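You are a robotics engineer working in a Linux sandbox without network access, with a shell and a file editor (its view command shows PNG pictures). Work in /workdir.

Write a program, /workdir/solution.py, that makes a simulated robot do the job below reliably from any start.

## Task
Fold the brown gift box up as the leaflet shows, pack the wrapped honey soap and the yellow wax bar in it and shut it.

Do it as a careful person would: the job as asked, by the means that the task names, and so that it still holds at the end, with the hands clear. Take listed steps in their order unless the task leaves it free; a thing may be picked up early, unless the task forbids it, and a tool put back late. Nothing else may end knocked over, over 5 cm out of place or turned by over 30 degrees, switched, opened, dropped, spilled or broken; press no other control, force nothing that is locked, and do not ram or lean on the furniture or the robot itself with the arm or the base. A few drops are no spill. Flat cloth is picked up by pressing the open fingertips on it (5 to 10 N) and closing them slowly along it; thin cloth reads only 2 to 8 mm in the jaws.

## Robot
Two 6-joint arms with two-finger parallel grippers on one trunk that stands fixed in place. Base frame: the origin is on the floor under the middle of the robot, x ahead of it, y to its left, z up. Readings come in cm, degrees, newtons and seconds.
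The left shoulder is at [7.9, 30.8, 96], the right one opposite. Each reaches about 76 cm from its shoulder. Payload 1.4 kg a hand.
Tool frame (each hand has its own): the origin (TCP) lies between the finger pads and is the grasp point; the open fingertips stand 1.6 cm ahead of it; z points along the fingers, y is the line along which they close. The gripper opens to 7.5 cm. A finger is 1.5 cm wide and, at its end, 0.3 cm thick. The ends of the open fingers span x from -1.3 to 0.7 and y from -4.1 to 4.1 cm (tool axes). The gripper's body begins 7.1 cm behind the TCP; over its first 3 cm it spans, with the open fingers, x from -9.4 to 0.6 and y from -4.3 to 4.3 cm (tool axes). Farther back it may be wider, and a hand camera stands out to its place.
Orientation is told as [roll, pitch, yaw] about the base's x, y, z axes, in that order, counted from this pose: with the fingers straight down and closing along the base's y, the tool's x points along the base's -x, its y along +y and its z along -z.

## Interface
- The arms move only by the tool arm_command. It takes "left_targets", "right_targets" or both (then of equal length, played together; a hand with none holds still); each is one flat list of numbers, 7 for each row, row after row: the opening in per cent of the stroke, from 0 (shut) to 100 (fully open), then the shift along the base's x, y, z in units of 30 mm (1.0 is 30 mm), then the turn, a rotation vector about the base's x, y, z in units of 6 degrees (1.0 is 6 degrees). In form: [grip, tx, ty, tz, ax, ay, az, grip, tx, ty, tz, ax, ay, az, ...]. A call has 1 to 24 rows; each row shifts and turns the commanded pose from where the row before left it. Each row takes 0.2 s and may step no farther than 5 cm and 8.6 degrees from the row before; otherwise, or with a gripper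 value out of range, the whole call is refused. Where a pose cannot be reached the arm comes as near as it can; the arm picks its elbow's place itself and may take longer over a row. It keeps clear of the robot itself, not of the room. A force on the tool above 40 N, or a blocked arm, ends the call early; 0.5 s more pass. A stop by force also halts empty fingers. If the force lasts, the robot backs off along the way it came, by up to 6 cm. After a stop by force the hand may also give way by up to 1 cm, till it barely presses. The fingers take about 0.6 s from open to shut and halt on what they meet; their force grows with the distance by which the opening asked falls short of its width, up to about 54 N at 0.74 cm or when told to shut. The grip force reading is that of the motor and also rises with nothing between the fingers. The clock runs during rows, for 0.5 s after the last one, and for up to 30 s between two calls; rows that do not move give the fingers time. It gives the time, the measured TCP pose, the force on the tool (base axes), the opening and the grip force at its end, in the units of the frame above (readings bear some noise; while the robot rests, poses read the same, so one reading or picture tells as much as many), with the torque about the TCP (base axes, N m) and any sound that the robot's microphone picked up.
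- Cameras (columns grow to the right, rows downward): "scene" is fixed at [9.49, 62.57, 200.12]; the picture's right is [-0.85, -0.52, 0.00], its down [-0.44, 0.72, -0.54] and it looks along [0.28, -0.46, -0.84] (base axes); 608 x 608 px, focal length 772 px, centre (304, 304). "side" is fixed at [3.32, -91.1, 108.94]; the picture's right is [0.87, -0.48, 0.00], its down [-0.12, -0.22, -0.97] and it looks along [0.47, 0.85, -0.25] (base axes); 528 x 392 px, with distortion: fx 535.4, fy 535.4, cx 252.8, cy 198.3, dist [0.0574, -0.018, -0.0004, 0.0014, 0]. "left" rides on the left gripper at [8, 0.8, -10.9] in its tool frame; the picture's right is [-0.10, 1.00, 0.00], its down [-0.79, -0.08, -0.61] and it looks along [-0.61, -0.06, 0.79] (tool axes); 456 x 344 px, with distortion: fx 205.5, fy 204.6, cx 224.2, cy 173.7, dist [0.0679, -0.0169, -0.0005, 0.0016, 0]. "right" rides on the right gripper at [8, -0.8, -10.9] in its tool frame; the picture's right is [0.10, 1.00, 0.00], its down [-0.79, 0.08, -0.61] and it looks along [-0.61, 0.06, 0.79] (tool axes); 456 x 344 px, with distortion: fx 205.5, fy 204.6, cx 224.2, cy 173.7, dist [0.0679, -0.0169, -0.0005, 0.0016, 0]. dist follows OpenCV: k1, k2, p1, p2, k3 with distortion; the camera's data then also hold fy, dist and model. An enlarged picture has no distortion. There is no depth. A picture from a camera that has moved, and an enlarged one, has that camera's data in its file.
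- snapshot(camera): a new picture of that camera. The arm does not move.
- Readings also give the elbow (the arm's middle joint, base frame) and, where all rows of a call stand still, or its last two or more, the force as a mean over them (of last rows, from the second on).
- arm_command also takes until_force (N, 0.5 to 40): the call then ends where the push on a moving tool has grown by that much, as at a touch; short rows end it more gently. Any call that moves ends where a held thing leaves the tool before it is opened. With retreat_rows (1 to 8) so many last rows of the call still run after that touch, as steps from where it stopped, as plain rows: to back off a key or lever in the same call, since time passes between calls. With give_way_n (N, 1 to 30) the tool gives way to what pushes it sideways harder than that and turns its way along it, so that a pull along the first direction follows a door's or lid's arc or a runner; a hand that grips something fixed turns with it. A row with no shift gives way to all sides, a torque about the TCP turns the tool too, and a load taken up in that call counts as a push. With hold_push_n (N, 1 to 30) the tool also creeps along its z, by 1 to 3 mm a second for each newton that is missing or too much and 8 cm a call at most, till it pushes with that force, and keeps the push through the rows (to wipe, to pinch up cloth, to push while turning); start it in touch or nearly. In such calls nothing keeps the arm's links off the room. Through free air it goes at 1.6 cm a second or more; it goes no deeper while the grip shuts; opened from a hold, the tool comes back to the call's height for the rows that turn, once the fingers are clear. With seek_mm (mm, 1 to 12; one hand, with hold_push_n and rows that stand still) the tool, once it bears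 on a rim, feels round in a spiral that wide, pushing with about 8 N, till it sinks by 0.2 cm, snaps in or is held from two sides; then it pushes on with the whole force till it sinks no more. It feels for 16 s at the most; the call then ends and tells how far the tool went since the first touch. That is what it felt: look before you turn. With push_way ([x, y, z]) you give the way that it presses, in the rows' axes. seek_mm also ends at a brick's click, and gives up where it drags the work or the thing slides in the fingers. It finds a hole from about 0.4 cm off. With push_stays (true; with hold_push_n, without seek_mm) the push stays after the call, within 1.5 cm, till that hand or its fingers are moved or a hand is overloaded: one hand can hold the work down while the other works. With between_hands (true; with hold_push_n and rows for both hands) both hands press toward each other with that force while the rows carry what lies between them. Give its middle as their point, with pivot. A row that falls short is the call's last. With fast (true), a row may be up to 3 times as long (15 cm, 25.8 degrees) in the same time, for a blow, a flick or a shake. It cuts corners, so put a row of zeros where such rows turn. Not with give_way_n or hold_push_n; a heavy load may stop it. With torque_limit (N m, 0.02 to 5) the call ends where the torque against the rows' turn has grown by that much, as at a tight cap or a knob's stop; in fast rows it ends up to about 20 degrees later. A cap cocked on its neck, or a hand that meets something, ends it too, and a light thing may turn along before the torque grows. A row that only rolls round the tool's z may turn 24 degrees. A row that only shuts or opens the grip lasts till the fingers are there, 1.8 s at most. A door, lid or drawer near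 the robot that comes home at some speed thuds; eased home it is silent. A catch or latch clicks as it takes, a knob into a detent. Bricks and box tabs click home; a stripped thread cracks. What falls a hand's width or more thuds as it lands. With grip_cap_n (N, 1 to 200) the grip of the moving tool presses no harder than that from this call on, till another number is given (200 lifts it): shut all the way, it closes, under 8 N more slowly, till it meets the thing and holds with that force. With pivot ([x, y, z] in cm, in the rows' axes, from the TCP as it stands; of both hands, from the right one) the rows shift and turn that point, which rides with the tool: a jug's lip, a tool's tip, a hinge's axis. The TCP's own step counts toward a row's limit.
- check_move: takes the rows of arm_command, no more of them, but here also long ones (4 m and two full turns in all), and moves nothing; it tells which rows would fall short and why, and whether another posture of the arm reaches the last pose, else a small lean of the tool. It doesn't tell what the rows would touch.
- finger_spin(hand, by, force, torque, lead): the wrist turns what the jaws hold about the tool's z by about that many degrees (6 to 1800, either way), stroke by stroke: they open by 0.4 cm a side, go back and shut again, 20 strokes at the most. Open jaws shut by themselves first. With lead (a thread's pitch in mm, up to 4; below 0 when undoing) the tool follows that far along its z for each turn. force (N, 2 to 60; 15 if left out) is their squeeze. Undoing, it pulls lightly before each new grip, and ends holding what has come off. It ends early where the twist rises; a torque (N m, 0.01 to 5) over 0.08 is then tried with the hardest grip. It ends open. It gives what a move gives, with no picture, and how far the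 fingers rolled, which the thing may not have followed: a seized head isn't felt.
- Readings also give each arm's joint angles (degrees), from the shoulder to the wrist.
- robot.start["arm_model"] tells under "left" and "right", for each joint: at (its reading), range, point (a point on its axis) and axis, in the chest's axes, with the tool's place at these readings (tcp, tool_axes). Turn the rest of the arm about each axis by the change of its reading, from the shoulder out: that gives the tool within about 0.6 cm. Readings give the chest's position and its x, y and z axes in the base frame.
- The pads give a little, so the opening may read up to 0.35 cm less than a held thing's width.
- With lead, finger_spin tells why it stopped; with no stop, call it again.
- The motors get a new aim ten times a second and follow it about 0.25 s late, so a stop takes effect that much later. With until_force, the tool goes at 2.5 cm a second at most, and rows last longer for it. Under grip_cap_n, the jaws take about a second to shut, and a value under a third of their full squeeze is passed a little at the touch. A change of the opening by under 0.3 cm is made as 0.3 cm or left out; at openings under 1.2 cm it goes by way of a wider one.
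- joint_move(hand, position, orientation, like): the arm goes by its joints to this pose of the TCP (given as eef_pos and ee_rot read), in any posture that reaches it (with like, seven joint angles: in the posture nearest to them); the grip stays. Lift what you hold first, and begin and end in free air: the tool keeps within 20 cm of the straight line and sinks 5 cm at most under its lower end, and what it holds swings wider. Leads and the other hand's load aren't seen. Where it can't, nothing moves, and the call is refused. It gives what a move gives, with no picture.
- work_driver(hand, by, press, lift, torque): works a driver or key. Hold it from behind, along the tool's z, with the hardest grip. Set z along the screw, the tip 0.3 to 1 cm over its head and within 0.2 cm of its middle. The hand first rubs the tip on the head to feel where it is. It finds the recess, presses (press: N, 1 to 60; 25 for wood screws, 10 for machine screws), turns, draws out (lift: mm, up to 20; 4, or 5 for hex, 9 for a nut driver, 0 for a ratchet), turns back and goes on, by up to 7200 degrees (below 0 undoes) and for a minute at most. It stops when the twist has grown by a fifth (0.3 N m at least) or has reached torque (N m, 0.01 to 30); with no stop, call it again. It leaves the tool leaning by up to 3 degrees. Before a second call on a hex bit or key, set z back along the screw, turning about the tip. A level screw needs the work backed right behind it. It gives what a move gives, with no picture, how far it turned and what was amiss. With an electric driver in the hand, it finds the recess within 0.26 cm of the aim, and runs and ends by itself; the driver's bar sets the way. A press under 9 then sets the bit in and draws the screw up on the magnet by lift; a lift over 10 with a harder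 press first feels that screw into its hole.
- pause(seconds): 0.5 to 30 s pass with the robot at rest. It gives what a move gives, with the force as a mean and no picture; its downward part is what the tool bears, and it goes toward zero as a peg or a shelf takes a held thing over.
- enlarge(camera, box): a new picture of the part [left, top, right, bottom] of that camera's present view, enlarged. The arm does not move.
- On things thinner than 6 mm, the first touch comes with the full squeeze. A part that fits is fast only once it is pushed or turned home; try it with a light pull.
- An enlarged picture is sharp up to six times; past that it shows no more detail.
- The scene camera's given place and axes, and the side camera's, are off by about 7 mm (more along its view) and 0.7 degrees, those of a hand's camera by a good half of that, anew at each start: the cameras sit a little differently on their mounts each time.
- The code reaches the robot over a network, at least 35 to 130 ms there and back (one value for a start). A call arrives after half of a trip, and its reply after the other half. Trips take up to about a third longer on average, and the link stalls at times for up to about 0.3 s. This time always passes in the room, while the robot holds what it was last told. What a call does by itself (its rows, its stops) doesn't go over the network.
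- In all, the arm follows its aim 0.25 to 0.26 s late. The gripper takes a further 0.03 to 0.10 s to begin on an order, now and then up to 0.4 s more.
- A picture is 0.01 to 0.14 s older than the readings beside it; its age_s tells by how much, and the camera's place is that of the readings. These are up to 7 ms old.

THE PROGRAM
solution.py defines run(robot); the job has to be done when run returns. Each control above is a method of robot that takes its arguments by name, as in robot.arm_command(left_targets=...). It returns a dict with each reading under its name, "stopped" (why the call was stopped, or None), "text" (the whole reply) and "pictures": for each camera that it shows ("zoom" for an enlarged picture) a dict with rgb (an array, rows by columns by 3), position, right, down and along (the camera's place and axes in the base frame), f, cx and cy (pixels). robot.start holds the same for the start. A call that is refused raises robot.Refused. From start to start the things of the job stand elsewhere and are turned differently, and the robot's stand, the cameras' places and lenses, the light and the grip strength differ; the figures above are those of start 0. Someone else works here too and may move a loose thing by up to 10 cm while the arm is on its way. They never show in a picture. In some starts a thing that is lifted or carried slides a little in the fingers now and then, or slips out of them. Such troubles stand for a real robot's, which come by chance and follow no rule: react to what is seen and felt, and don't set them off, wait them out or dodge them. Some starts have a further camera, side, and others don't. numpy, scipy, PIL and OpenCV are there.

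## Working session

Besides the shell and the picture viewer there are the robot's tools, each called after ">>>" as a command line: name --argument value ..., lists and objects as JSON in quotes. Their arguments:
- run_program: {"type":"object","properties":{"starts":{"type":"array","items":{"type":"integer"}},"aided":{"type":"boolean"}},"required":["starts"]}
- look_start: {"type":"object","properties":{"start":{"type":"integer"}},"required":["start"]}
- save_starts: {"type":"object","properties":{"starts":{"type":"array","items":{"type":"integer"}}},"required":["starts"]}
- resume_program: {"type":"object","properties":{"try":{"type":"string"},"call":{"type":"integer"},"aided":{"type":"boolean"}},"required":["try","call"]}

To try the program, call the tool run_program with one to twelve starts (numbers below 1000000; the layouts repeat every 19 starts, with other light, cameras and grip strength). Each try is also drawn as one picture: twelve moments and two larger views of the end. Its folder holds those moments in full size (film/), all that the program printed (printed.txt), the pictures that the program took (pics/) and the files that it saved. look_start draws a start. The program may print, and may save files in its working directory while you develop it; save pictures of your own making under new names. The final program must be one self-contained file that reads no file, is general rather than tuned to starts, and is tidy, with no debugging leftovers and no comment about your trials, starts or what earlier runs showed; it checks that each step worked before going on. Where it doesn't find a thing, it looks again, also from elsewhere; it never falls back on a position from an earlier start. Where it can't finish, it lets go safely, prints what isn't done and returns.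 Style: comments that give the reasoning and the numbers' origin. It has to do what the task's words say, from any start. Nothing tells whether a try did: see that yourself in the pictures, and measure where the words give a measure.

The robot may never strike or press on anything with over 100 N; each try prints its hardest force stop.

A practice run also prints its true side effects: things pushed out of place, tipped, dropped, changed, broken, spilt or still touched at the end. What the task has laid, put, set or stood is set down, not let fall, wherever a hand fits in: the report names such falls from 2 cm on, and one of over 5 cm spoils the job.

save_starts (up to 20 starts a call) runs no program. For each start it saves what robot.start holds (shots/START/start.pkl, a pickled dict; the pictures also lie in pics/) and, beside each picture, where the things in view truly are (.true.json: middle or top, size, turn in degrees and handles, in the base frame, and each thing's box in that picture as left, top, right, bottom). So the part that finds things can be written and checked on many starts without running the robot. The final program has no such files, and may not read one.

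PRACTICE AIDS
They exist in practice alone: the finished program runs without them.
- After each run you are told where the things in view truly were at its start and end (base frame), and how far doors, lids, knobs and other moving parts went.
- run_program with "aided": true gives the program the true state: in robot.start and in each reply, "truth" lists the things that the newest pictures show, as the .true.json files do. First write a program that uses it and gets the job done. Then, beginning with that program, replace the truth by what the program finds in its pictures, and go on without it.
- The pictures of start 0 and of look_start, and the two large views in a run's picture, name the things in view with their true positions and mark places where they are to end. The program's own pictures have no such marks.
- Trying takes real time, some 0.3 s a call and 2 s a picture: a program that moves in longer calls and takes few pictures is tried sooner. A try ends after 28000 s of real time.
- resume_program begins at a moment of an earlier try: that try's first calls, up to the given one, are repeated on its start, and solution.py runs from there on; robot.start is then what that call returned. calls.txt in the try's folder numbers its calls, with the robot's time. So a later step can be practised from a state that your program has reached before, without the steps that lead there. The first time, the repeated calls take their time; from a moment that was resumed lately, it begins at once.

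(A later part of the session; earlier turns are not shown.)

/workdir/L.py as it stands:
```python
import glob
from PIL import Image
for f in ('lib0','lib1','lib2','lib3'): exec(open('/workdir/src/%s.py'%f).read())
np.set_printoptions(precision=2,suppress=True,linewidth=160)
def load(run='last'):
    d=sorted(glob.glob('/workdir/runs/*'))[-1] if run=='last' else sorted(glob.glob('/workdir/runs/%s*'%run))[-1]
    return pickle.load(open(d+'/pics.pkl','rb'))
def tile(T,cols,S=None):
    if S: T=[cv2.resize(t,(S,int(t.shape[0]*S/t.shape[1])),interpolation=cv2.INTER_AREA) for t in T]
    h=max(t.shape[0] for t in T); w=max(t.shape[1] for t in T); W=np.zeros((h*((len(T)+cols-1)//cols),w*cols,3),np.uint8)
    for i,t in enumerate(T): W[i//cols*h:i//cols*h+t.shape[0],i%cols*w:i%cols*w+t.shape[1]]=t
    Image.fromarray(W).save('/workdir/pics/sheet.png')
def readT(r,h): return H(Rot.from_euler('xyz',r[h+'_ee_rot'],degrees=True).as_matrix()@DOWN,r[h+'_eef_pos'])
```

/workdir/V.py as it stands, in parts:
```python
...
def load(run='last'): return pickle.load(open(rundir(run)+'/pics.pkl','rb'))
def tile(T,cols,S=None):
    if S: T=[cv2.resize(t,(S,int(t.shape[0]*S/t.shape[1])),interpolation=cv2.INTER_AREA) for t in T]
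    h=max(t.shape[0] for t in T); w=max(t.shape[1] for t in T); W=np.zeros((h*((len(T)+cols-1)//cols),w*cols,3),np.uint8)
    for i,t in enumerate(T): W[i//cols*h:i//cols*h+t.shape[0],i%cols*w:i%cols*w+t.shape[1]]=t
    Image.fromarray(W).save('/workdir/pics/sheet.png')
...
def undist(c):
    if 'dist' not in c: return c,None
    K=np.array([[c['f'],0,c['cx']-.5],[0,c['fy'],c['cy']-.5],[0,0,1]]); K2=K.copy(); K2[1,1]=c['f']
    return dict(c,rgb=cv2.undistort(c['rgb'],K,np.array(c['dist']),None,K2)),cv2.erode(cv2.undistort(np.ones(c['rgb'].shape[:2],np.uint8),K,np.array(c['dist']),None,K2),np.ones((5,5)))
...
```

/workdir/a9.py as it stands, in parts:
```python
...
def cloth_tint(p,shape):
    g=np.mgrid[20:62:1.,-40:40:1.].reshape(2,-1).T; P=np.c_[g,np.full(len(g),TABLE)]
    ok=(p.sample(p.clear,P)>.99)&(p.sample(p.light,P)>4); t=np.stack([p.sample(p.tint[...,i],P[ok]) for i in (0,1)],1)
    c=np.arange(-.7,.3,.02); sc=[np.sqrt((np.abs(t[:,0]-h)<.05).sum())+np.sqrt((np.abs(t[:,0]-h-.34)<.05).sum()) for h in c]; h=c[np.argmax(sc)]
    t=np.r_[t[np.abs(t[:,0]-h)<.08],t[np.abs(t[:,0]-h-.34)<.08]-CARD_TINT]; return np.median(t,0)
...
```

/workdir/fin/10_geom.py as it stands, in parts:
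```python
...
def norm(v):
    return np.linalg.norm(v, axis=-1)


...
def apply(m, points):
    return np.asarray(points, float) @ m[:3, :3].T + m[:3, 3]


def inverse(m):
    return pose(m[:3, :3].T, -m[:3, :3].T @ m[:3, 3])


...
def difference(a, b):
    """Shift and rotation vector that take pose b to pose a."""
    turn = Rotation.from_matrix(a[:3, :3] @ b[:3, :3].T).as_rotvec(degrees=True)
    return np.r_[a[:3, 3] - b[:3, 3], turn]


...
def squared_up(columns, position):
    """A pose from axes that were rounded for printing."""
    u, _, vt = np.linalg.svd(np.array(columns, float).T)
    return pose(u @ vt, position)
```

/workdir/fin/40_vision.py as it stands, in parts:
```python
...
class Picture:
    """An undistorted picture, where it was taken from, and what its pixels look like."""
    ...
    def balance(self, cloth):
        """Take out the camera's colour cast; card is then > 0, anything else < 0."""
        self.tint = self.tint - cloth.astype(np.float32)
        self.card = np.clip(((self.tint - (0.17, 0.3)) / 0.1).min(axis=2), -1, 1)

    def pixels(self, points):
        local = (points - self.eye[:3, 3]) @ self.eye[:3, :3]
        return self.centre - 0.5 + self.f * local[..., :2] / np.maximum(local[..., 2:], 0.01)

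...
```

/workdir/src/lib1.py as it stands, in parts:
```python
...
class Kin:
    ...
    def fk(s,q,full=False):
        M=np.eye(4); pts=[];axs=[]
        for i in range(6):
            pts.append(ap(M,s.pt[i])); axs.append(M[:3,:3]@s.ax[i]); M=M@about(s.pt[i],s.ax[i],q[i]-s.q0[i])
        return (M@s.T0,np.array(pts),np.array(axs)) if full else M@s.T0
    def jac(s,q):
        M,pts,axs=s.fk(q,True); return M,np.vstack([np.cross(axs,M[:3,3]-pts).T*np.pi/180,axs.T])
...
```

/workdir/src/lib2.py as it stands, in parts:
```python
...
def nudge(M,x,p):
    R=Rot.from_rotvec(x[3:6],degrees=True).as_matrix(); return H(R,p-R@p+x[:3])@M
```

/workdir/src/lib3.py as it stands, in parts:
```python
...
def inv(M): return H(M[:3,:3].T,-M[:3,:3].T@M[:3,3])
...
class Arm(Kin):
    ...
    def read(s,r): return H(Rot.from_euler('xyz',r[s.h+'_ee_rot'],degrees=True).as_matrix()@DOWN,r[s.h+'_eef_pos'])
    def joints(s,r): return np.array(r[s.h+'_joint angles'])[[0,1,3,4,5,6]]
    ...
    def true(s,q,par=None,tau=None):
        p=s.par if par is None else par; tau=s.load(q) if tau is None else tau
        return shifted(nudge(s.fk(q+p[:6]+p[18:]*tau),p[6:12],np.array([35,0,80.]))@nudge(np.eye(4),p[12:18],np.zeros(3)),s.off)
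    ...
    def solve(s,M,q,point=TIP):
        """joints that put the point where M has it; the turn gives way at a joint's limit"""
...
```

View /workdir/pics/sheet.png

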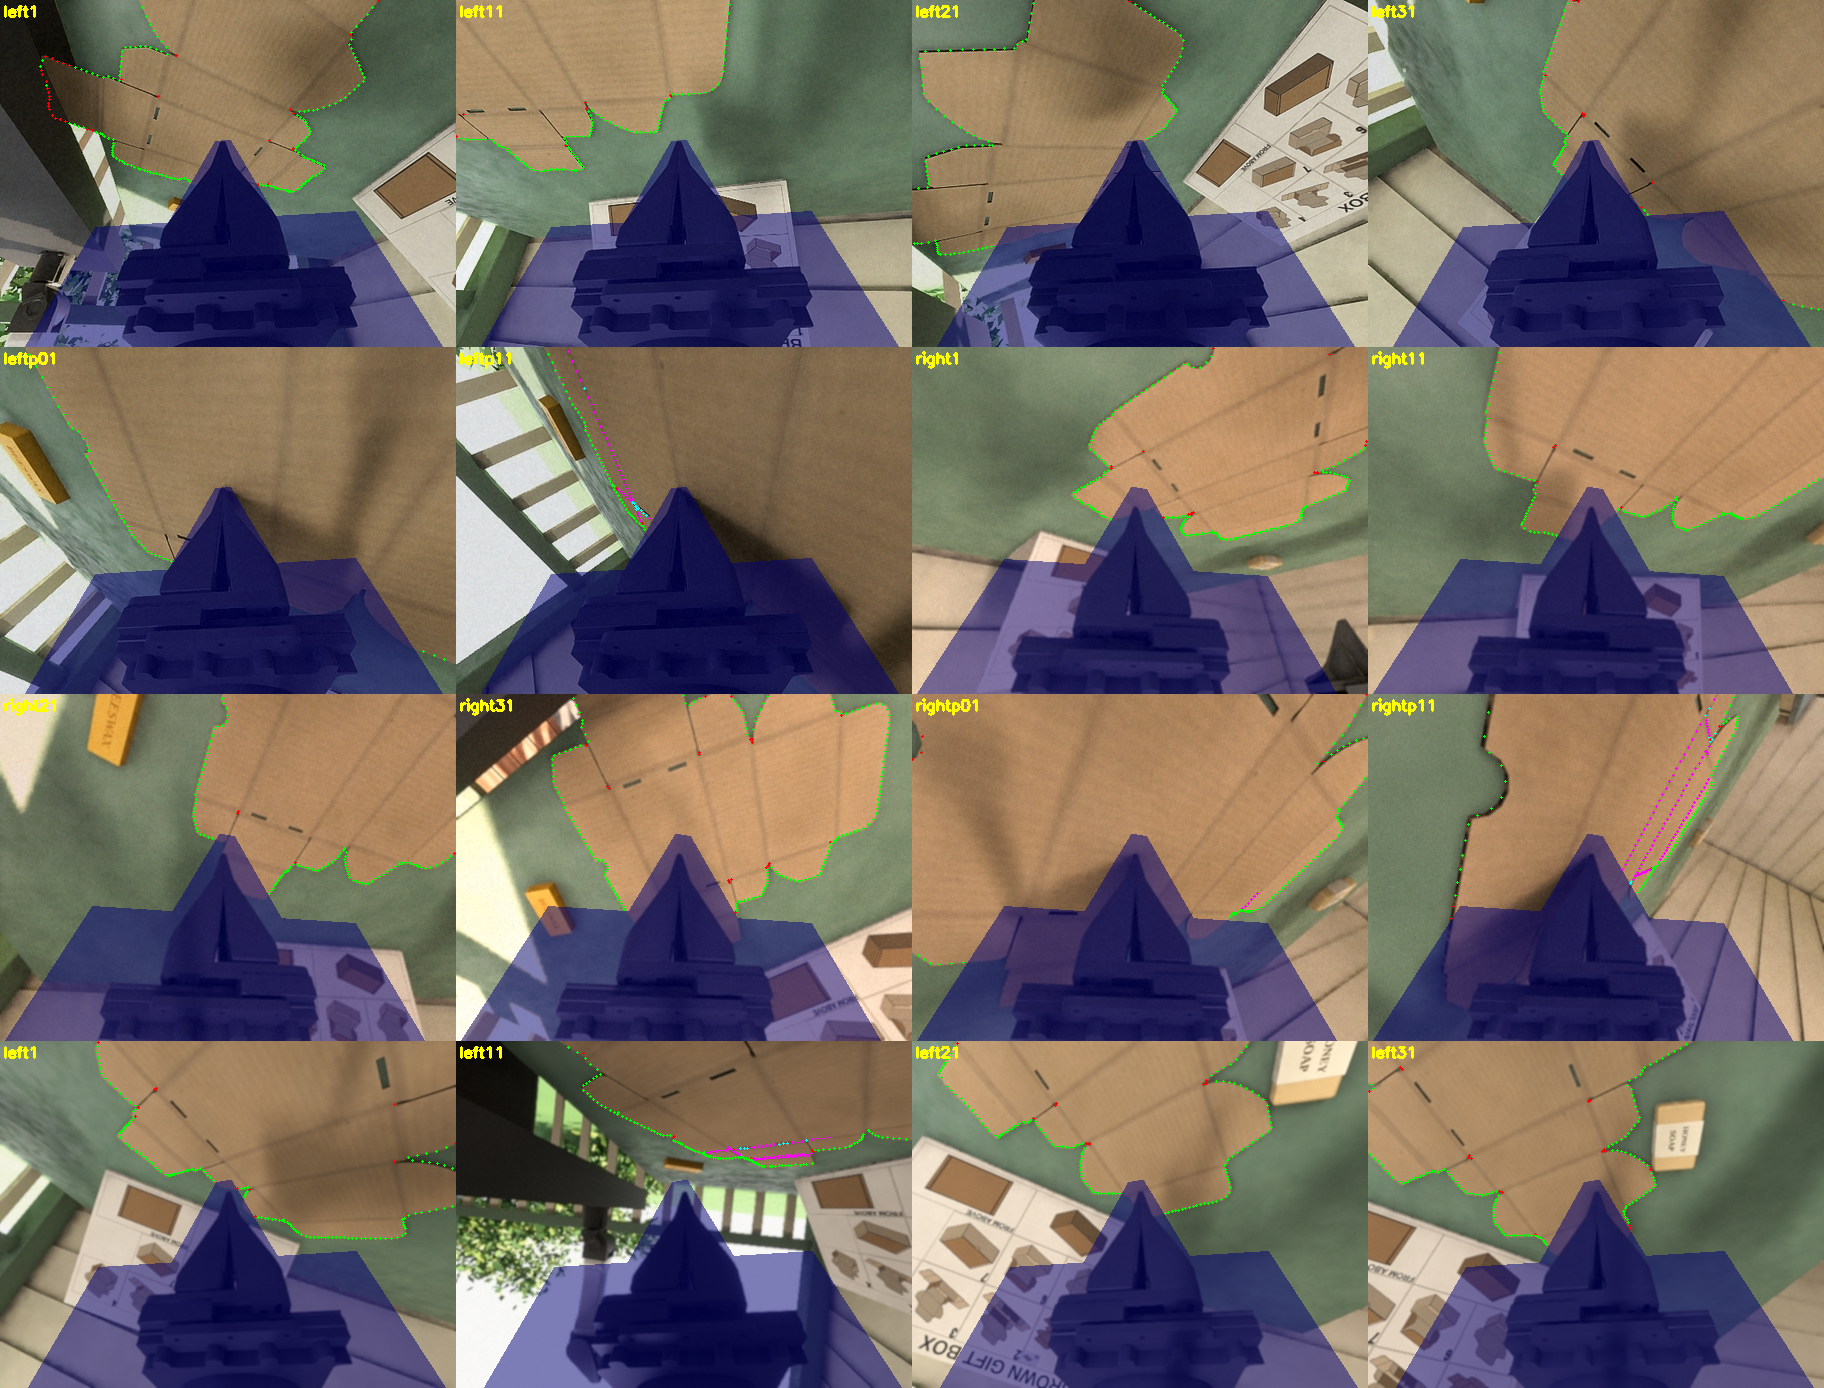

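```bash
cd /workdir && cat > a10.py <<'E'
from V import *
import L
from scipy.optimize import least_squares
D=pickle.load(open('study.pkl','rb'))
def run_model(a,data,use,train=None,show=False):
    sig=dict(off=[1.5,1.5,1.5,2,2.5,2.5],base=[.6,.6,.6,.8,1.2,.5],eye=[.4,.4,.4,.7,.7,2.],flex=[.3,.1,.15,.5,.7,.7],play=[.5]*6,way=[.5]*6,gain=[.02]*6,geo=[.3]*18)
    S=np.concatenate([sig[k] for k in use]); idx={}; i=0
    for k in use: idx[k]=slice(i,i+len(sig[k])); i+=len(sig[k])
    def model(p,d):
        g=lambda k:p[idx[k]] if k in idx else np.zeros(len(sig[k]))
        q=d['q']+g('off')+g('flex')*d['tau']+g('play')*np.tanh(d['tau']/[.5,.5,.5,.1,.1,.1])+g('way')*d['way']+g('gain')*(d['q']-[0,40,80,30,70,0])
        return L.nudge(a.fk(q),g('base'),np.array([35,0,80.]))@d['E']@L.nudge(np.eye(4),g('eye'),np.zeros(3))@a.eye
    def res(p,dd): return np.array([difference(model(p,d),d['M']) for d in dd])
    tr=data if train is None else [data[i] for i in train]
    f=least_squares(lambda p:np.r_[np.concatenate([d['W']@r for d,r in zip(tr,res(p,tr))]),p/S],np.zeros(len(S)))
    tipr=np.array([difference(model(f.x,d)@inverse(a.eye),d['M']@inverse(a.eye)) for d in data])
    if show: print({k:f.x[idx[k]] for k in use})
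    return tipr,f
def dataset(run,st,h,press=False):
    S=pickle.load(open('shots/%d/start.pkl'%st,'rb')); a=L.Arm(S,h); data=[]; last=None
    for (r_,n),(r,M,A,k,med,sh) in D.items():
        if r_!=run or not n.startswith(h): continue
        q=a.joints(r); way=np.zeros(6) if last is None else np.clip((q-last)/.5,-1,1); last=q
        if ('p' in n)!=press or k<45 or med>.05: continue
        C=np.linalg.inv(A)+np.diag([.03]*3+[.08]*3)**2
        data.append(dict(n=n,q=q,tau=a.load(q),M=M,E=inverse(a.fk(q))@a.read(r),way=way,W=np.linalg.cholesky(np.linalg.inv(C)).T,r=r))
    return a,data
if __name__=='__main__':
  for run,st in (('064_start15',15),('064_start9',9)):
    for h in ('left','right'):
        a,data=dataset(run,st,h); print(run,h,len(data),'E',np.abs([difference(d['E'],np.eye(4)) for d in data]).max(0))
        for use in ('off eye','off eye flex','off base eye flex','off base eye flex play','off base eye flex play way gain'):
            r,f=run_model(a,data,use.split(),show=len(use)>20); print('  %-34s'%use,np.sqrt((r**2).mean(0)),round(f.cost))
E
python3 a10.py
```

```text
064_start15 left 34 E [0.07 0.06 0.04 0.13 0.1  0.12]
  off eye                            [0.21 0.16 0.14 0.31 0.28 0.37] 383
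  off eye flex                       [0.16 0.15 0.13 0.31 0.2  0.31] 232
  off base eye flex                  [0.12 0.09 0.09 0.24 0.16 0.21] 80
{'off': array([-0.45,  0.66,  0.33, -0.24, -2.02, -1.47]), 'base': array([ 0.69,  0.13,  0.57, -0.07, -1.07, -0.25]), 'eye': array([-0.53,  0.14, -0.2 , -0.19, -0.14,  1.39]), 'flex': array([-0.  ,  0.01,  0.03,  0.28,  0.3 ,  0.  ]), 'play': array([-0.  ,  0.07,  0.04,  0.18,  0.06,  0.  ])}
  off base eye flex play             [0.12 0.09 0.09 0.23 0.14 0.21] 70
{'off': array([-0.45,  0.11, -0.25,  0.17, -2.04, -1.55]), 'base': array([ 0.56,  0.24,  0.46,  0.  , -1.04, -0.24]), 'eye': array([-0.54,  0.14, -0.12, -0.17, -0.14,  1.29]), 'flex': array([-0.  ,  0.08,  0.06,  0.11,  0.04, -0.  ]), 'play': array([ 0.  ,  0.01, -0.03,  0.16,  0.09, -0.  ]), 'way': array([-0.09, -0.04, -0.  , -0.02, -0.03, -0.04]), 'gain': array([ 0., -0.,  0., -0., -0., -0.])}
  off base eye flex play way gain    [0.11 0.08 0.09 0.21 0.15 0.2 ] 50
064_start15 right 34 E [0.06 0.06 0.05 0.1  0.14 0.12]
  off eye                            [0.14 0.13 0.14 0.31 0.27 0.22] 288
  off eye flex                       [0.12 0.12 0.14 0.29 0.22 0.21] 237
  off base eye flex                  [0.13 0.14 0.11 0.2  0.22 0.19] 89
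{'off': array([-0.6 ,  0.92, -0.39,  1.61, -0.15, -0.64]), 'base': array([ 0.46, -0.01,  0.23,  0.03, -1.04,  0.1 ]), 'eye': array([ 0.89,  0.14, -0.12, -0.2 , -0.3 , -0.38]), 'flex': array([ 0.  ,  0.01, -0.01,  0.26,  0.43, -0.01]), 'play': array([ 0.  ,  0.1 , -0.04,  0.16, -0.01, -0.03])}
  off base eye flex play             [0.13 0.14 0.12 0.2  0.22 0.19] 86
{'off': array([-0.62,  0.49, -0.69,  1.52, -0.07, -0.62]), 'base': array([ 0.45, -0.03,  0.31,  0.06, -1.1 ,  0.11]), 'eye': array([ 0.91,  0.13, -0.09, -0.2 , -0.27, -0.37]), 'flex': array([-0.  ,  0.07,  0.01,  0.28, -0.07, -0.  ]), 'play': array([ 0.  ,  0.05, -0.08,  0.19,  0.05, -0.01]), 'way': array([-0.1 , -0.03,  0.  ,  0.01, -0.04, -0.06]), 'gain': array([ 0., -0.,  0.,  0., -0., -0.])}
  off base eye flex play way gain    [0.12 0.14 0.12 0.21 0.22 0.17] 59
064_start9 left 34 E [0.06 0.06 0.05 0.12 0.1  0.09]
  off eye                            [0.12 0.12 0.06 0.28 0.28 0.26] 333
  off eye flex                       [0.12 0.11 0.07 0.26 0.2  0.23] 224
  off base eye flex                  [0.11 0.09 0.06 0.11 0.14 0.2 ] 101
{'off': array([-0.04,  1.32,  0.26, -0.21,  0.28,  0.17]), 'base': array([ 0.47, -0.01,  0.92, -0.5 , -1.45, -0.17]), 'eye': array([ 0.49, -0.23, -0.63,  0.23,  0.13,  0.32]), 'flex': array([ 0.  , -0.01,  0.04,  0.26,  0.53,  0.01]), 'play': array([-0.  ,  0.15,  0.03,  0.09,  0.01,  0.04])}
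  off base eye flex play             [0.11 0.09 0.05 0.11 0.14 0.21] 99
{'off': array([ 0.07,  1.03, -0.88,  0.29,  0.25,  0.14]), 'base': array([ 0.22,  0.19,  0.79, -0.4 , -1.4 , -0.16]), 'eye': array([ 0.49, -0.22, -0.51,  0.22,  0.13,  0.2 ]), 'flex': array([0.  , 0.05, 0.09, 0.18, 0.22, 0.  ]), 'play': array([-0.  ,  0.11, -0.1 ,  0.03,  0.04,  0.02]), 'way': array([-0.12, -0.05, -0.01, -0.05, -0.03, -0.03]), 'gain': array([-0.  , -0.  ,  0.01,  0.  , -0.  , -0.  ])}
  off base eye flex play way gain    [0.1  0.07 0.06 0.11 0.14 0.16] 56
064_start9 right 33 E [0.06 0.08 0.05 0.13 0.11 0.1 ]
  off eye                            [0.54 0.5  0.85 1.45 0.92 0.83] 1700
  off eye flex                       [0.56 0.6  0.82 1.29 0.88 0.84] 1227
  off base eye flex                  [0.26 0.38 0.34 0.5  0.42 0.42] 232
{'off': array([-0.17,  0.43, -0.5 , -3.2 , -2.17, -1.57]), 'base': array([-1.02, -0.3 , -0.3 , -3.03,  0.56, -0.28]), 'eye': array([-0.01, -0.32,  0.49,  0.08,  0.12, -0.08]), 'flex': array([ 0.  ,  0.02, -0.  ,  0.35,  0.8 , -0.  ]), 'play': array([ 0.  ,  0.05, -0.06,  0.19,  0.07, -0.01])}
  off base eye flex play             [0.26 0.38 0.34 0.51 0.41 0.42] 228
{'off': array([-0.15,  0.01, -1.07, -3.41, -2.  , -1.52]), 'base': array([-1.11, -0.36, -0.04, -3.01,  0.44, -0.29]), 'eye': array([ 0.07, -0.34,  0.58,  0.1 ,  0.16, -0.08]), 'flex': array([ 0.  ,  0.12, -0.03,  0.54,  0.1 , -0.  ]), 'play': array([ 0.  ,  0.  , -0.12,  0.28,  0.03, -0.  ]), 'way': array([-0.1 , -0.03,  0.  ,  0.05, -0.07, -0.08]), 'gain': array([ 0.  , -0.01,  0.01,  0.01, -0.01,  0.  ])}
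  off base eye flex play way gain    [0.27 0.37 0.33 0.51 0.41 0.41] 182
```

```bash
cd /workdir && grep '^eye\|^cal' runs/027_start15/log.txt | cut -c1-330; cat > a11.py <<'E'
from a10 import *
for run,st,h in (('064_start15',15,'left'),('064_start15',15,'right'),('064_start9',9,'left')):
    a,data=dataset(run,st,h); use='off base eye flex'.split(); rng=np.random.default_rng(0)
    for n in (6,10,14):
        e=[]
        for k in range(3):
            tr=rng.choice(len(data),n,replace=False); r,f=run_model(a,data,use,tr); e.append(np.delete(r,tr,0))
        e=np.concatenate(e); print(run,h,n,np.sqrt((e**2).mean(0)),'max',norm(e[:,:3]).max().round(2))
    _,pr=dataset(run,st,h,True); r,f=run_model(a,data+pr,use,list(range(len(data)))); p=f.x
    Ee=L.nudge(np.eye(4),p[12:18],np.zeros(3))@a.eye
    P=np.array([[.6,0,1.55]]); c=load(run)[h+'1']; pic=Picture(c,Ee); print('eye shift',difference(Ee,a.eye),'tip px',pic.pixels(P))
    for d,rr in zip(pr,r[len(data):]):
        F=np.array(d['r'][h+'_contact_force']); M,J=a.jac(d['q']); Mt=d['M']@inverse(Ee)
        _,pts,axs=a.fk(d['q'],True); tau=np.cross(axs,apply(M,L.TIP)-pts)@F/100
        low=min(apply(Mt,[x,y,1.6])[2] for x in (-.55,.7) for y in (-.3,.3))-74
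        print(d['n'],F,'err',-rr,'dq',np.linalg.solve(J,-rr),'tau',tau,'low %.2f'%low)
E
python3 a11.py
```

```text
eye right [0.79, 0.16, -0.01] [0.05, -0.61, -0.05, 0.63]
cal right rms [0.0, 0.0, 0.0, 0.02, 0.01, 0.0] par [-0.08, 0.46, 0.05, 0.6, 0.77, -0.12, 0.19, 0.12, 0.05, -0.25, 0.45, 0.01, -0.08, 0.05, -0.02, 0.17, 0.11, -0.18, 0.0, 0.02, 0.0, 0.01, 0.0, -0.0]
cal right rms [0.02, 0.04, 0.13, 0.15, 0.12, 0.22] par [-0.32, 0.88, 0.39, 0.57, 0.66, -0.46, 0.28, 0.36, -0.09, -0.08, 0.18, -0.05, -0.02, 0.07, -0.18, 0.3, 0.29, -0.43, 0.0, -0.04, -0.0, 0.29, -0.13, -0.0]
cal right rms [0.04, 0.1, 0.11, 0.32, 0.1, 0.23] par [-0.7, 0.87, -0.42, 0.92, 0.3, -0.71, 0.12, 0.31, -0.1, -0.17, 0.01, -0.13, 0.02, 0.07, 0.09, 0.21, 0.29, -0.6, -0.0, -0.02, 0.01, 0.85, 0.12, -0.0]
eye left [-0.62, 0.01, 0.01] [0.02, 0.21, -0.02, -0.21]
cal left rms [0.0, 0.0, 0.0, 0.0, 0.01, 0.01] par [0.09, 0.18, 0.12, 0.17, -0.32, -1.6, 0.07, 0.05, -0.01, -0.04, 0.22, -0.05, -0.03, 0.03, 0.0, 0.02, 0.07, 0.89, 0.0, 0.01, 0.01, 0.0, -0.0, 0.0]
cal left rms [0.03, 0.05, 0.07, 0.1, 0.13, 0.07] par [-0.2, 0.45, -0.08, -0.03, -1.42, -1.63, 0.28, 0.39, 0.22, 0.32, -0.23, -0.2, 0.14, 0.0, 0.06, -0.29, 0.01, 0.96, 0.0, 0.02, -0.02, 0.35, -0.19, 0.0]
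cal left rms [0.06, 0.06, 0.06, 0.18, 0.12, 0.13] par [-0.32, 0.23, 0.23, 0.08, -1.96, -1.74, 0.65, 0.21, 0.05, 0.44, -0.89, -0.21, 0.08, 0.06, -0.15, -0.25, 0.03, 0.88, -0.0, 0.02, 0.02, 0.51, -0.14, 0.0]
064_start15 left 6 [0.17 0.12 0.11 0.25 0.26 0.22] max 0.56
064_start15 left 10 [0.12 0.1  0.11 0.27 0.2  0.25] max 0.4
064_start15 left 14 [0.14 0.09 0.09 0.23 0.22 0.22] max 0.43
eye shift [-0.53  0.28 -0.16 -0.21 -0.15  1.34] tip px [[220.19 140.52]]
leftp00 [-0.8  1.3 11.8] err [ 0.06 -0.19  0.06 -0.31  0.04  0.12] dq [ 0.07  0.08 -0.22 -0.1  -0.22  0.27] tau [-0.15 -4.38 -1.93  0.09 -0.88  0.18] low 0.17
leftp01 [ 0.4 -0.4 18.1] err [ 0.11 -0.21  0.2  -0.52  0.03  0.3 ] dq [-0.01 -0.11 -0.17 -0.13 -0.36  0.42] tau [-0.   -7.29 -4.01 -0.48 -1.47  0.35] low 0.17
leftp02 [ 2.8 -0.4 25.1] err [ 0.39 -0.37  0.43 -0.92 -0.34  0.44] dq [-0.1  -0.25 -0.49 -0.24 -0.48  0.5 ] tau [ -0.72 -10.43  -6.21  -1.05  -1.76   0.45] low 0.15
leftp03 [-0.2 -6.9 20.4] err [ 0.36 -0.77  0.48 -1.41 -0.57 -0.15] dq [ 0.29 -0.1  -0.83 -0.44 -0.81  0.34] tau [ 2.12 -8.77 -5.61 -1.15 -2.53  0.64] low 0.17
leftp04 [ 1.2  7.5 20.8] err [ 0.19 -0.01  0.12 -0.2   0.01  0.37] dq [-0.19 -0.02 -0.22  0.05 -0.13  0.23] tau [-2.61 -7.58 -3.11  0.31 -0.63  0.08] low 0.15
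leftp05 [-2.  -1.7 19.5] err [-0.27 -0.48  0.21 -0.75  0.49 -0.34] dq [ 0.43 -0.   -0.24  0.12 -0.85  0.33] tau [ 1.11 -7.59 -3.81 -0.24 -2.    0.45] low 0.16
leftp06 [11.6 -0.8 21.2] err [ 0.78 -0.28  0.36 -0.94 -0.99  0.69] dq [-0.38 -0.18 -0.57 -0.74 -0.15  0.38] tau [ -3.24 -10.49  -8.37  -2.68  -0.63   0.34] low 0.16
leftp10 [ 1.5 -2.   9.4] err [ 0.08 -0.26  0.03 -0.96  0.16 -0.65] dq [ 0.05  0.68 -0.83  0.17 -1.11 -0.27] tau [ 0.21 -3.78 -2.4  -0.71 -1.28  0.36] low 0.04
leftp11 [ 0.7 -0.5 18.1] err [ 0.03 -0.17  0.18 -1.37  0.08 -0.48] dq [-0.18  0.36 -0.29 -0.33 -1.47 -0.18] tau [-0.03 -6.55 -3.3  -0.74 -2.36  0.62] low 0.03
leftp12 [ 1.  -1.1 25. ] err [ 0.37 -0.37  0.44 -1.6  -0.55 -0.18] dq [-0.07 -0.   -0.37 -0.96 -1.31  0.36] tau [ 0.07 -9.01 -4.55 -1.01 -3.3   0.86] low 0.05
leftp13 [ 0.4 -8.2 20. ] err [ 0.31 -0.56  0.49 -1.62 -0.6  -0.38] dq [ 0.26 -0.05 -0.43 -1.   -1.27  0.5 ] tau [ 2.34 -7.66 -4.48 -1.18 -3.36  0.9 ] low 0.08
leftp14 [ 1.7  5.3 18.4] err [ 0.18 -0.04  0.17 -1.17  0.06  0.04] dq [-0.38  0.28 -0.17 -0.56 -1.17  0.15] tau [-2.03 -6.42 -2.9  -0.54 -1.82  0.46] low 0.03
leftp15 [-6.4 -1.4 16.6] err [-0.21 -0.42  0.25 -1.39  0.46 -0.71] dq [ 0.27  0.27 -0.25 -0.2  -1.52  0.19] tau [ 2.08 -4.63 -0.47  0.53 -2.88  0.64] low 0.05
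leftp16 [ 5.8 -2.5 18.6] err [ 0.74 -0.3   0.27 -1.51 -0.95  0.21] dq [-0.29  0.4  -0.77 -1.36 -1.05  0.43] tau [-0.78 -7.81 -5.46 -1.7  -2.21  0.66] low -0.02
064_start15 right 6 [0.13 0.16 0.12 0.28 0.3  0.2 ] max 0.53
064_start15 right 10 [0.14 0.15 0.12 0.19 0.21 0.2 ] max 0.49
064_start15 right 14 [0.14 0.15 0.11 0.22 0.22 0.2 ] max 0.51
eye shift [ 0.93  0.05 -0.06 -0.2  -0.3  -0.39] tip px [[222.89 158.95]]
rightp00 [-4.  -2.6 11.5] err [ 0.1  -0.01  0.19  0.26  0.17 -0.21] dq [-0.21 -0.14 -0.18  0.28 -0.3   0.08] tau [ 0.42 -3.5  -0.5   0.9  -1.02  0.14] low 0.20
rightp01 [-0.5 -0.9 18.9] err [ 0.1   0.13  0.34  0.47  0.05 -0.11] dq [-0.09 -0.33 -0.19  0.25 -0.4   0.14] tau [-0.12 -7.23 -3.58 -0.13 -1.45  0.31] low 0.18
rightp02 [-0.6 -0.5 25.9] err [ 0.37  0.19  0.57  0.94 -0.4  -0.35] dq [-0.28 -0.64 -0.17 -0.12 -0.53  0.21] tau [ 0.03 -9.94 -5.02 -0.24 -2.06  0.45] low 0.18
rightp03 [ 0.8 -6.8 21. ] err [ 0.13 -0.16  0.29  0.18  0.16 -0.34] dq [-0.37 -0.39 -0.01  0.43 -0.24  0.03] tau [-2.26 -7.61 -3.16  0.33 -0.76  0.11] low 0.18
rightp04 [-1.9  7.2 22.2] err [ 0.39  0.64  0.59  1.39 -0.67 -0.05] dq [ 0.15 -0.45 -0.5  -0.51 -0.73  0.39] tau [ 2.67 -9.1  -5.47 -0.88 -2.88  0.7 ] low 0.18
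rightp05 [-9.4 -4.  23.6] err [-0.27  0.32  0.4   0.66  0.39  0.31] dq [ 0.29 -0.47  0.03  0.35 -0.76  0.17] tau [ 1.57 -7.12 -0.87  1.97 -2.36  0.33] low 0.18
rightp06 [ 7.1 -1.6 23.1] err [ 0.77  0.15  0.5   0.81 -1.11 -0.71] dq [-0.46 -0.56 -0.31 -0.6   0.01  0.28] tau [ -2.57 -10.02  -6.68  -1.47  -0.95   0.31] low 0.18
rightp10 [-0.3 -0.9 11.1] err [-0.01  0.17  0.27  0.7   0.11  0.06] dq [ 0.05 -0.18  0.05 -0.26 -0.65  0.36] tau [-0.19 -3.75 -1.59 -0.23 -1.42  0.35] low 0.09
rightp11 [-1.2 -0.8 17.4] err [ 0.02  0.3   0.4   0.94 -0.03  0.17] dq [ 0.16 -0.31  0.01 -0.37 -0.82  0.45] tau [ 0.07 -5.76 -2.27 -0.26 -2.35  0.57] low 0.08
rightp12 [-0.8  1.9 26.4] err [ 0.1   0.46  0.58  1.29 -0.23  0.32] dq [ 0.27 -0.44 -0.13 -0.47 -1.08  0.54] tau [ 0.77 -9.13 -4.2  -0.76 -3.75  0.95] low 0.01
rightp13 [-0.2 -6.8 20.7] err [ 0.14  0.16  0.39  0.86  0.03 -0.18] dq [-0.08 -0.31  0.01 -0.4  -0.72  0.58] tau [-1.97 -6.68 -2.37 -0.18 -2.17  0.52] low 0.01
rightp14 [-0.2  8.  21.9] err [ 0.27  0.7   0.68  1.45 -0.72  0.38] dq [ 0.55 -0.51 -0.31 -0.93 -0.99  0.8 ] tau [ 2.42 -8.1  -4.48 -1.06 -3.67  0.96] low 0.04
rightp15 [-10.1  -2.5  22.1] err [-0.25  0.45  0.47  1.25  0.42  0.51] dq [ 0.39 -0.32  0.1  -0.2  -1.27  0.55] tau [ 1.85 -5.48  0.57  1.28 -3.59  0.75] low 0.01
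rightp16 [ 7.1  2.7 20.5] err [ 0.68  0.25  0.56  1.1  -1.17 -0.13] dq [-0.18 -0.42 -0.51 -0.72 -0.61  0.24] tau [-1.06 -8.69 -6.26 -1.94 -2.41  0.73] low 0.03
064_start9 left 6 [0.17 0.13 0.16 0.24 0.25 0.28] max 0.62
064_start9 left 10 [0.12 0.1  0.08 0.14 0.2  0.21] max 0.46
064_start9 left 14 [0.11 0.09 0.08 0.13 0.17 0.22] max 0.42
eye shift [ 0.46 -0.15 -0.63  0.22  0.12  0.31] tip px [[228.8  149.37]]
leftp00 [ 1.1  0.3 12. ] err [ 0.16 -0.09  0.07 -0.42  0.43 -0.22] dq [-0.24  0.46 -0.89  0.66 -0.68 -0.32] tau [-0.42 -4.91 -2.83 -0.42 -0.8   0.2 ] low 0.06
leftp01 [-1.4  1.6 20.5] err [ 0.3  -0.07  0.27 -0.51  0.25 -0.2 ] dq [-0.36  0.23 -1.03  0.88 -0.68 -0.43] tau [-0.06 -7.64 -3.45  0.13 -1.59  0.32] low 0.12
leftp02 [-1.7  0.6 27.4] err [ 0.51 -0.25  0.48 -0.86 -0.09 -0.1 ] dq [-0.36  0.05 -1.27  0.77 -0.74 -0.32] tau [  0.33 -10.34  -4.91  -0.01  -2.29   0.48] low 0.11
leftp03 [ 0.  -6.4 20.8] err [ 0.5  -0.62  0.54 -1.38 -0.49 -0.37] dq [ 0.02 -0.01 -1.2   0.09 -0.93 -0.16] tau [ 1.89 -8.86 -5.64 -1.1  -2.47  0.62] low 0.11
leftp04 [-1.2  7.9 22.4] err [ 0.29  0.07  0.1  -0.43  0.4  -0.  ] dq [-0.51  0.38 -0.84  0.69 -0.69 -0.39] tau [-1.99 -7.68 -2.51  0.87 -0.96  0.11] low -0.00
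leftp05 [-5.7 -0.4 23.1] err [-0.1  -0.35  0.27 -0.77  0.73 -0.69] dq [ 0.09  0.27 -0.97  1.   -1.17 -0.35] tau [ 1.81 -8.15 -3.01  0.63 -2.48  0.48] low 0.06
leftp06 [ 5.9  2.8 21.8] err [ 1.   -0.18  0.37 -0.98 -0.81  0.29] dq [-0.71  0.25 -1.41  0.07 -0.45 -0.36] tau [-2.58 -9.19 -5.77 -1.09 -0.81  0.25] low 0.08
leftp10 [-1.6  1.3 11.9] err [ 0.23 -0.03  0.16 -0.82  0.34 -0.41] dq [-0.35  0.49 -1.08  1.02 -1.11 -0.54] tau [ 0.03 -3.75 -1.17 -0.   -1.6   0.38] low 0.01
leftp11 [ 2.4  1.1 18.2] err [ 0.23 -0.06  0.27 -1.1   0.34 -0.38] dq [-0.38  0.38 -0.97  0.84 -1.35 -0.43] tau [-0.96 -6.79 -3.74 -0.9  -2.11  0.57] low -0.01
leftp12 [-1.1  0.4 25.4] err [ 0.26 -0.15  0.44 -1.39  0.05 -0.31] dq [-0.32  0.04 -0.65  0.3  -1.46 -0.18] tau [ 0.17 -8.6  -3.61 -0.48 -3.44  0.85] low -0.05
leftp13 [-0.9 -7.  21.1] err [ 0.43 -0.43  0.48 -1.6  -0.3  -0.72] dq [-0.01  0.3  -1.33  0.42 -1.57 -0.29] tau [ 2.31 -7.64 -3.96 -0.85 -3.53  0.92] low -0.05
leftp14 [-1.4  6.7 20.5] err [ 0.29  0.15  0.27 -1.05  0.34 -0.14] dq [-0.7   0.26 -0.78  0.87 -1.34 -0.54] tau [-1.62 -6.38 -1.86  0.05 -2.27  0.52] low -0.05
leftp15 [-8.5  1.7 22. ] err [-0.12 -0.21  0.35 -1.39  0.71 -0.91] dq [-0.1   0.28 -0.78  1.07 -1.81 -0.51] tau [ 1.69 -5.85 -0.13  0.92 -3.51  0.76] low -0.05
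leftp16 [ 6.6 -0.2 20.2] err [ 0.88 -0.    0.42 -1.3  -0.78 -0.04] dq [-0.77  0.27 -1.42  0.42 -1.16 -0.62] tau [-1.67 -8.34 -5.71 -1.73 -2.17  0.65] low -0.05
```

```bash
cd /workdir
cat > a12.py <<'E'
from a9 import *
T=[]
for s in range(19):
    S=pickle.load(open(f'shots/{s}/start.pkl','rb')); out='%2d'%s
    for cam in ('scene','left','right'):
        c,ok=undist(S['pictures'][cam]); p=Picture(c,squared_up([c['right'],c['down'],c['along']],c['position'])); p.balance(cloth_tint(p,None))
        for t in json.load(open(f'shots/{s}/pics/000_{cam}.true.json'))['things']:
            if t['name'][0] in 'wy' and cam!='scene':
                x0,y0,x1,y1=t['box']; im=S['pictures'][cam]['rgb']; cx,cy=(x0+x1)//2,(y0+y1)//2
                if 40<cx<416 and 40<cy<304:
                    k=lambda a:cv2.resize(a[cy-40:cy+40,cx-40:cx+40],None,fx=2,fy=2,interpolation=cv2.INTER_NEAREST)
                    g=lambda a,lo,hi:cv2.applyColorMap(np.clip((a-lo)/(hi-lo)*255,0,255).astype(np.uint8),cv2.COLORMAP_JET)[...,::-1]
                    if len(T)<22: T.append(np.vstack([k(p.rgb),k(g(p.tint[...,0],-.1,.7)),k(g(p.tint[...,1]-p.tint[...,0],-.2,.6))]))
tile(T,11)
E
python3 a12.py
```

```text
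Traceback (most recent call last):
  File "/workdir/a12.py", line 9, in <module>
    x0,y0,x1,y1=t['box']; im=S['pictures'][cam]['rgb']; cx,cy=(x0+x1)//2,(y0+y1)//2
                ~^^^^^^^
KeyError: 'box'
```

View /workdir/pics/sheet.png

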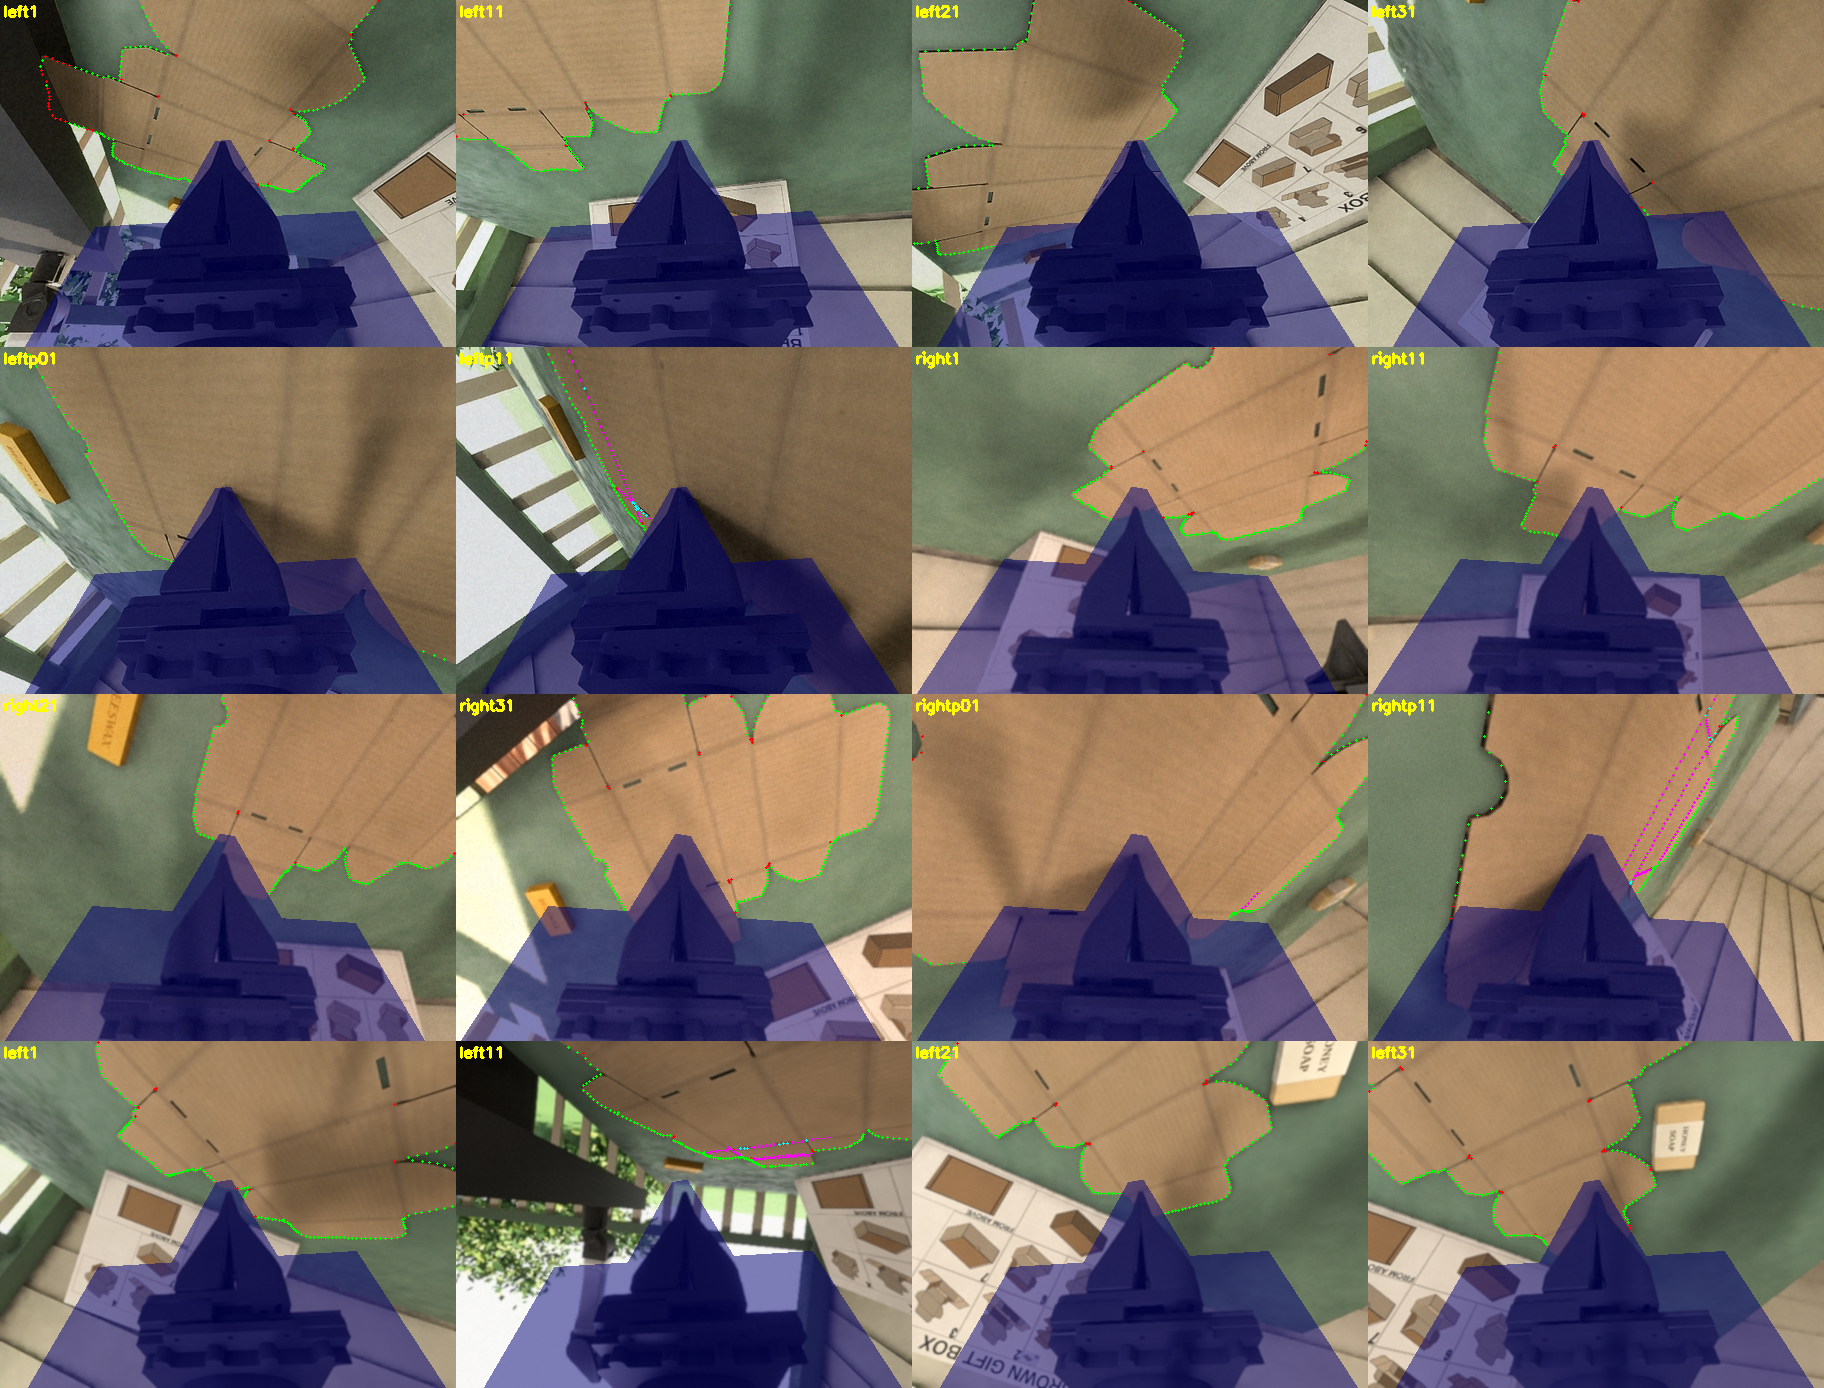

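```bash
cd /workdir && rm pics/sheet.png; sed -i "s/if t\['name'\]\[0\] in 'wy' and cam!='scene':/if t['name'][0] in 'wy' and 'box' in t:/; s/k=lambda a:cv2.resize(a\[cy-40:cy+40,cx-40:cx+40\],None,fx=2,fy=2,/k=lambda a:cv2.resize(a[cy-32:cy+32,cx-32:cx+32],None,fx=1.5,fy=1.5,/; s/len(T)<22/len(T)<32 and (s%2 or s==0)/; s/tile(T,11)/tile(T,16)/; s/40<cx<416 and 40<cy<304/32<cx<im.shape[1]-32 and 32<cy<im.shape[0]-32/" a12.py; python3 a12.py
```

```text
(no output)
```

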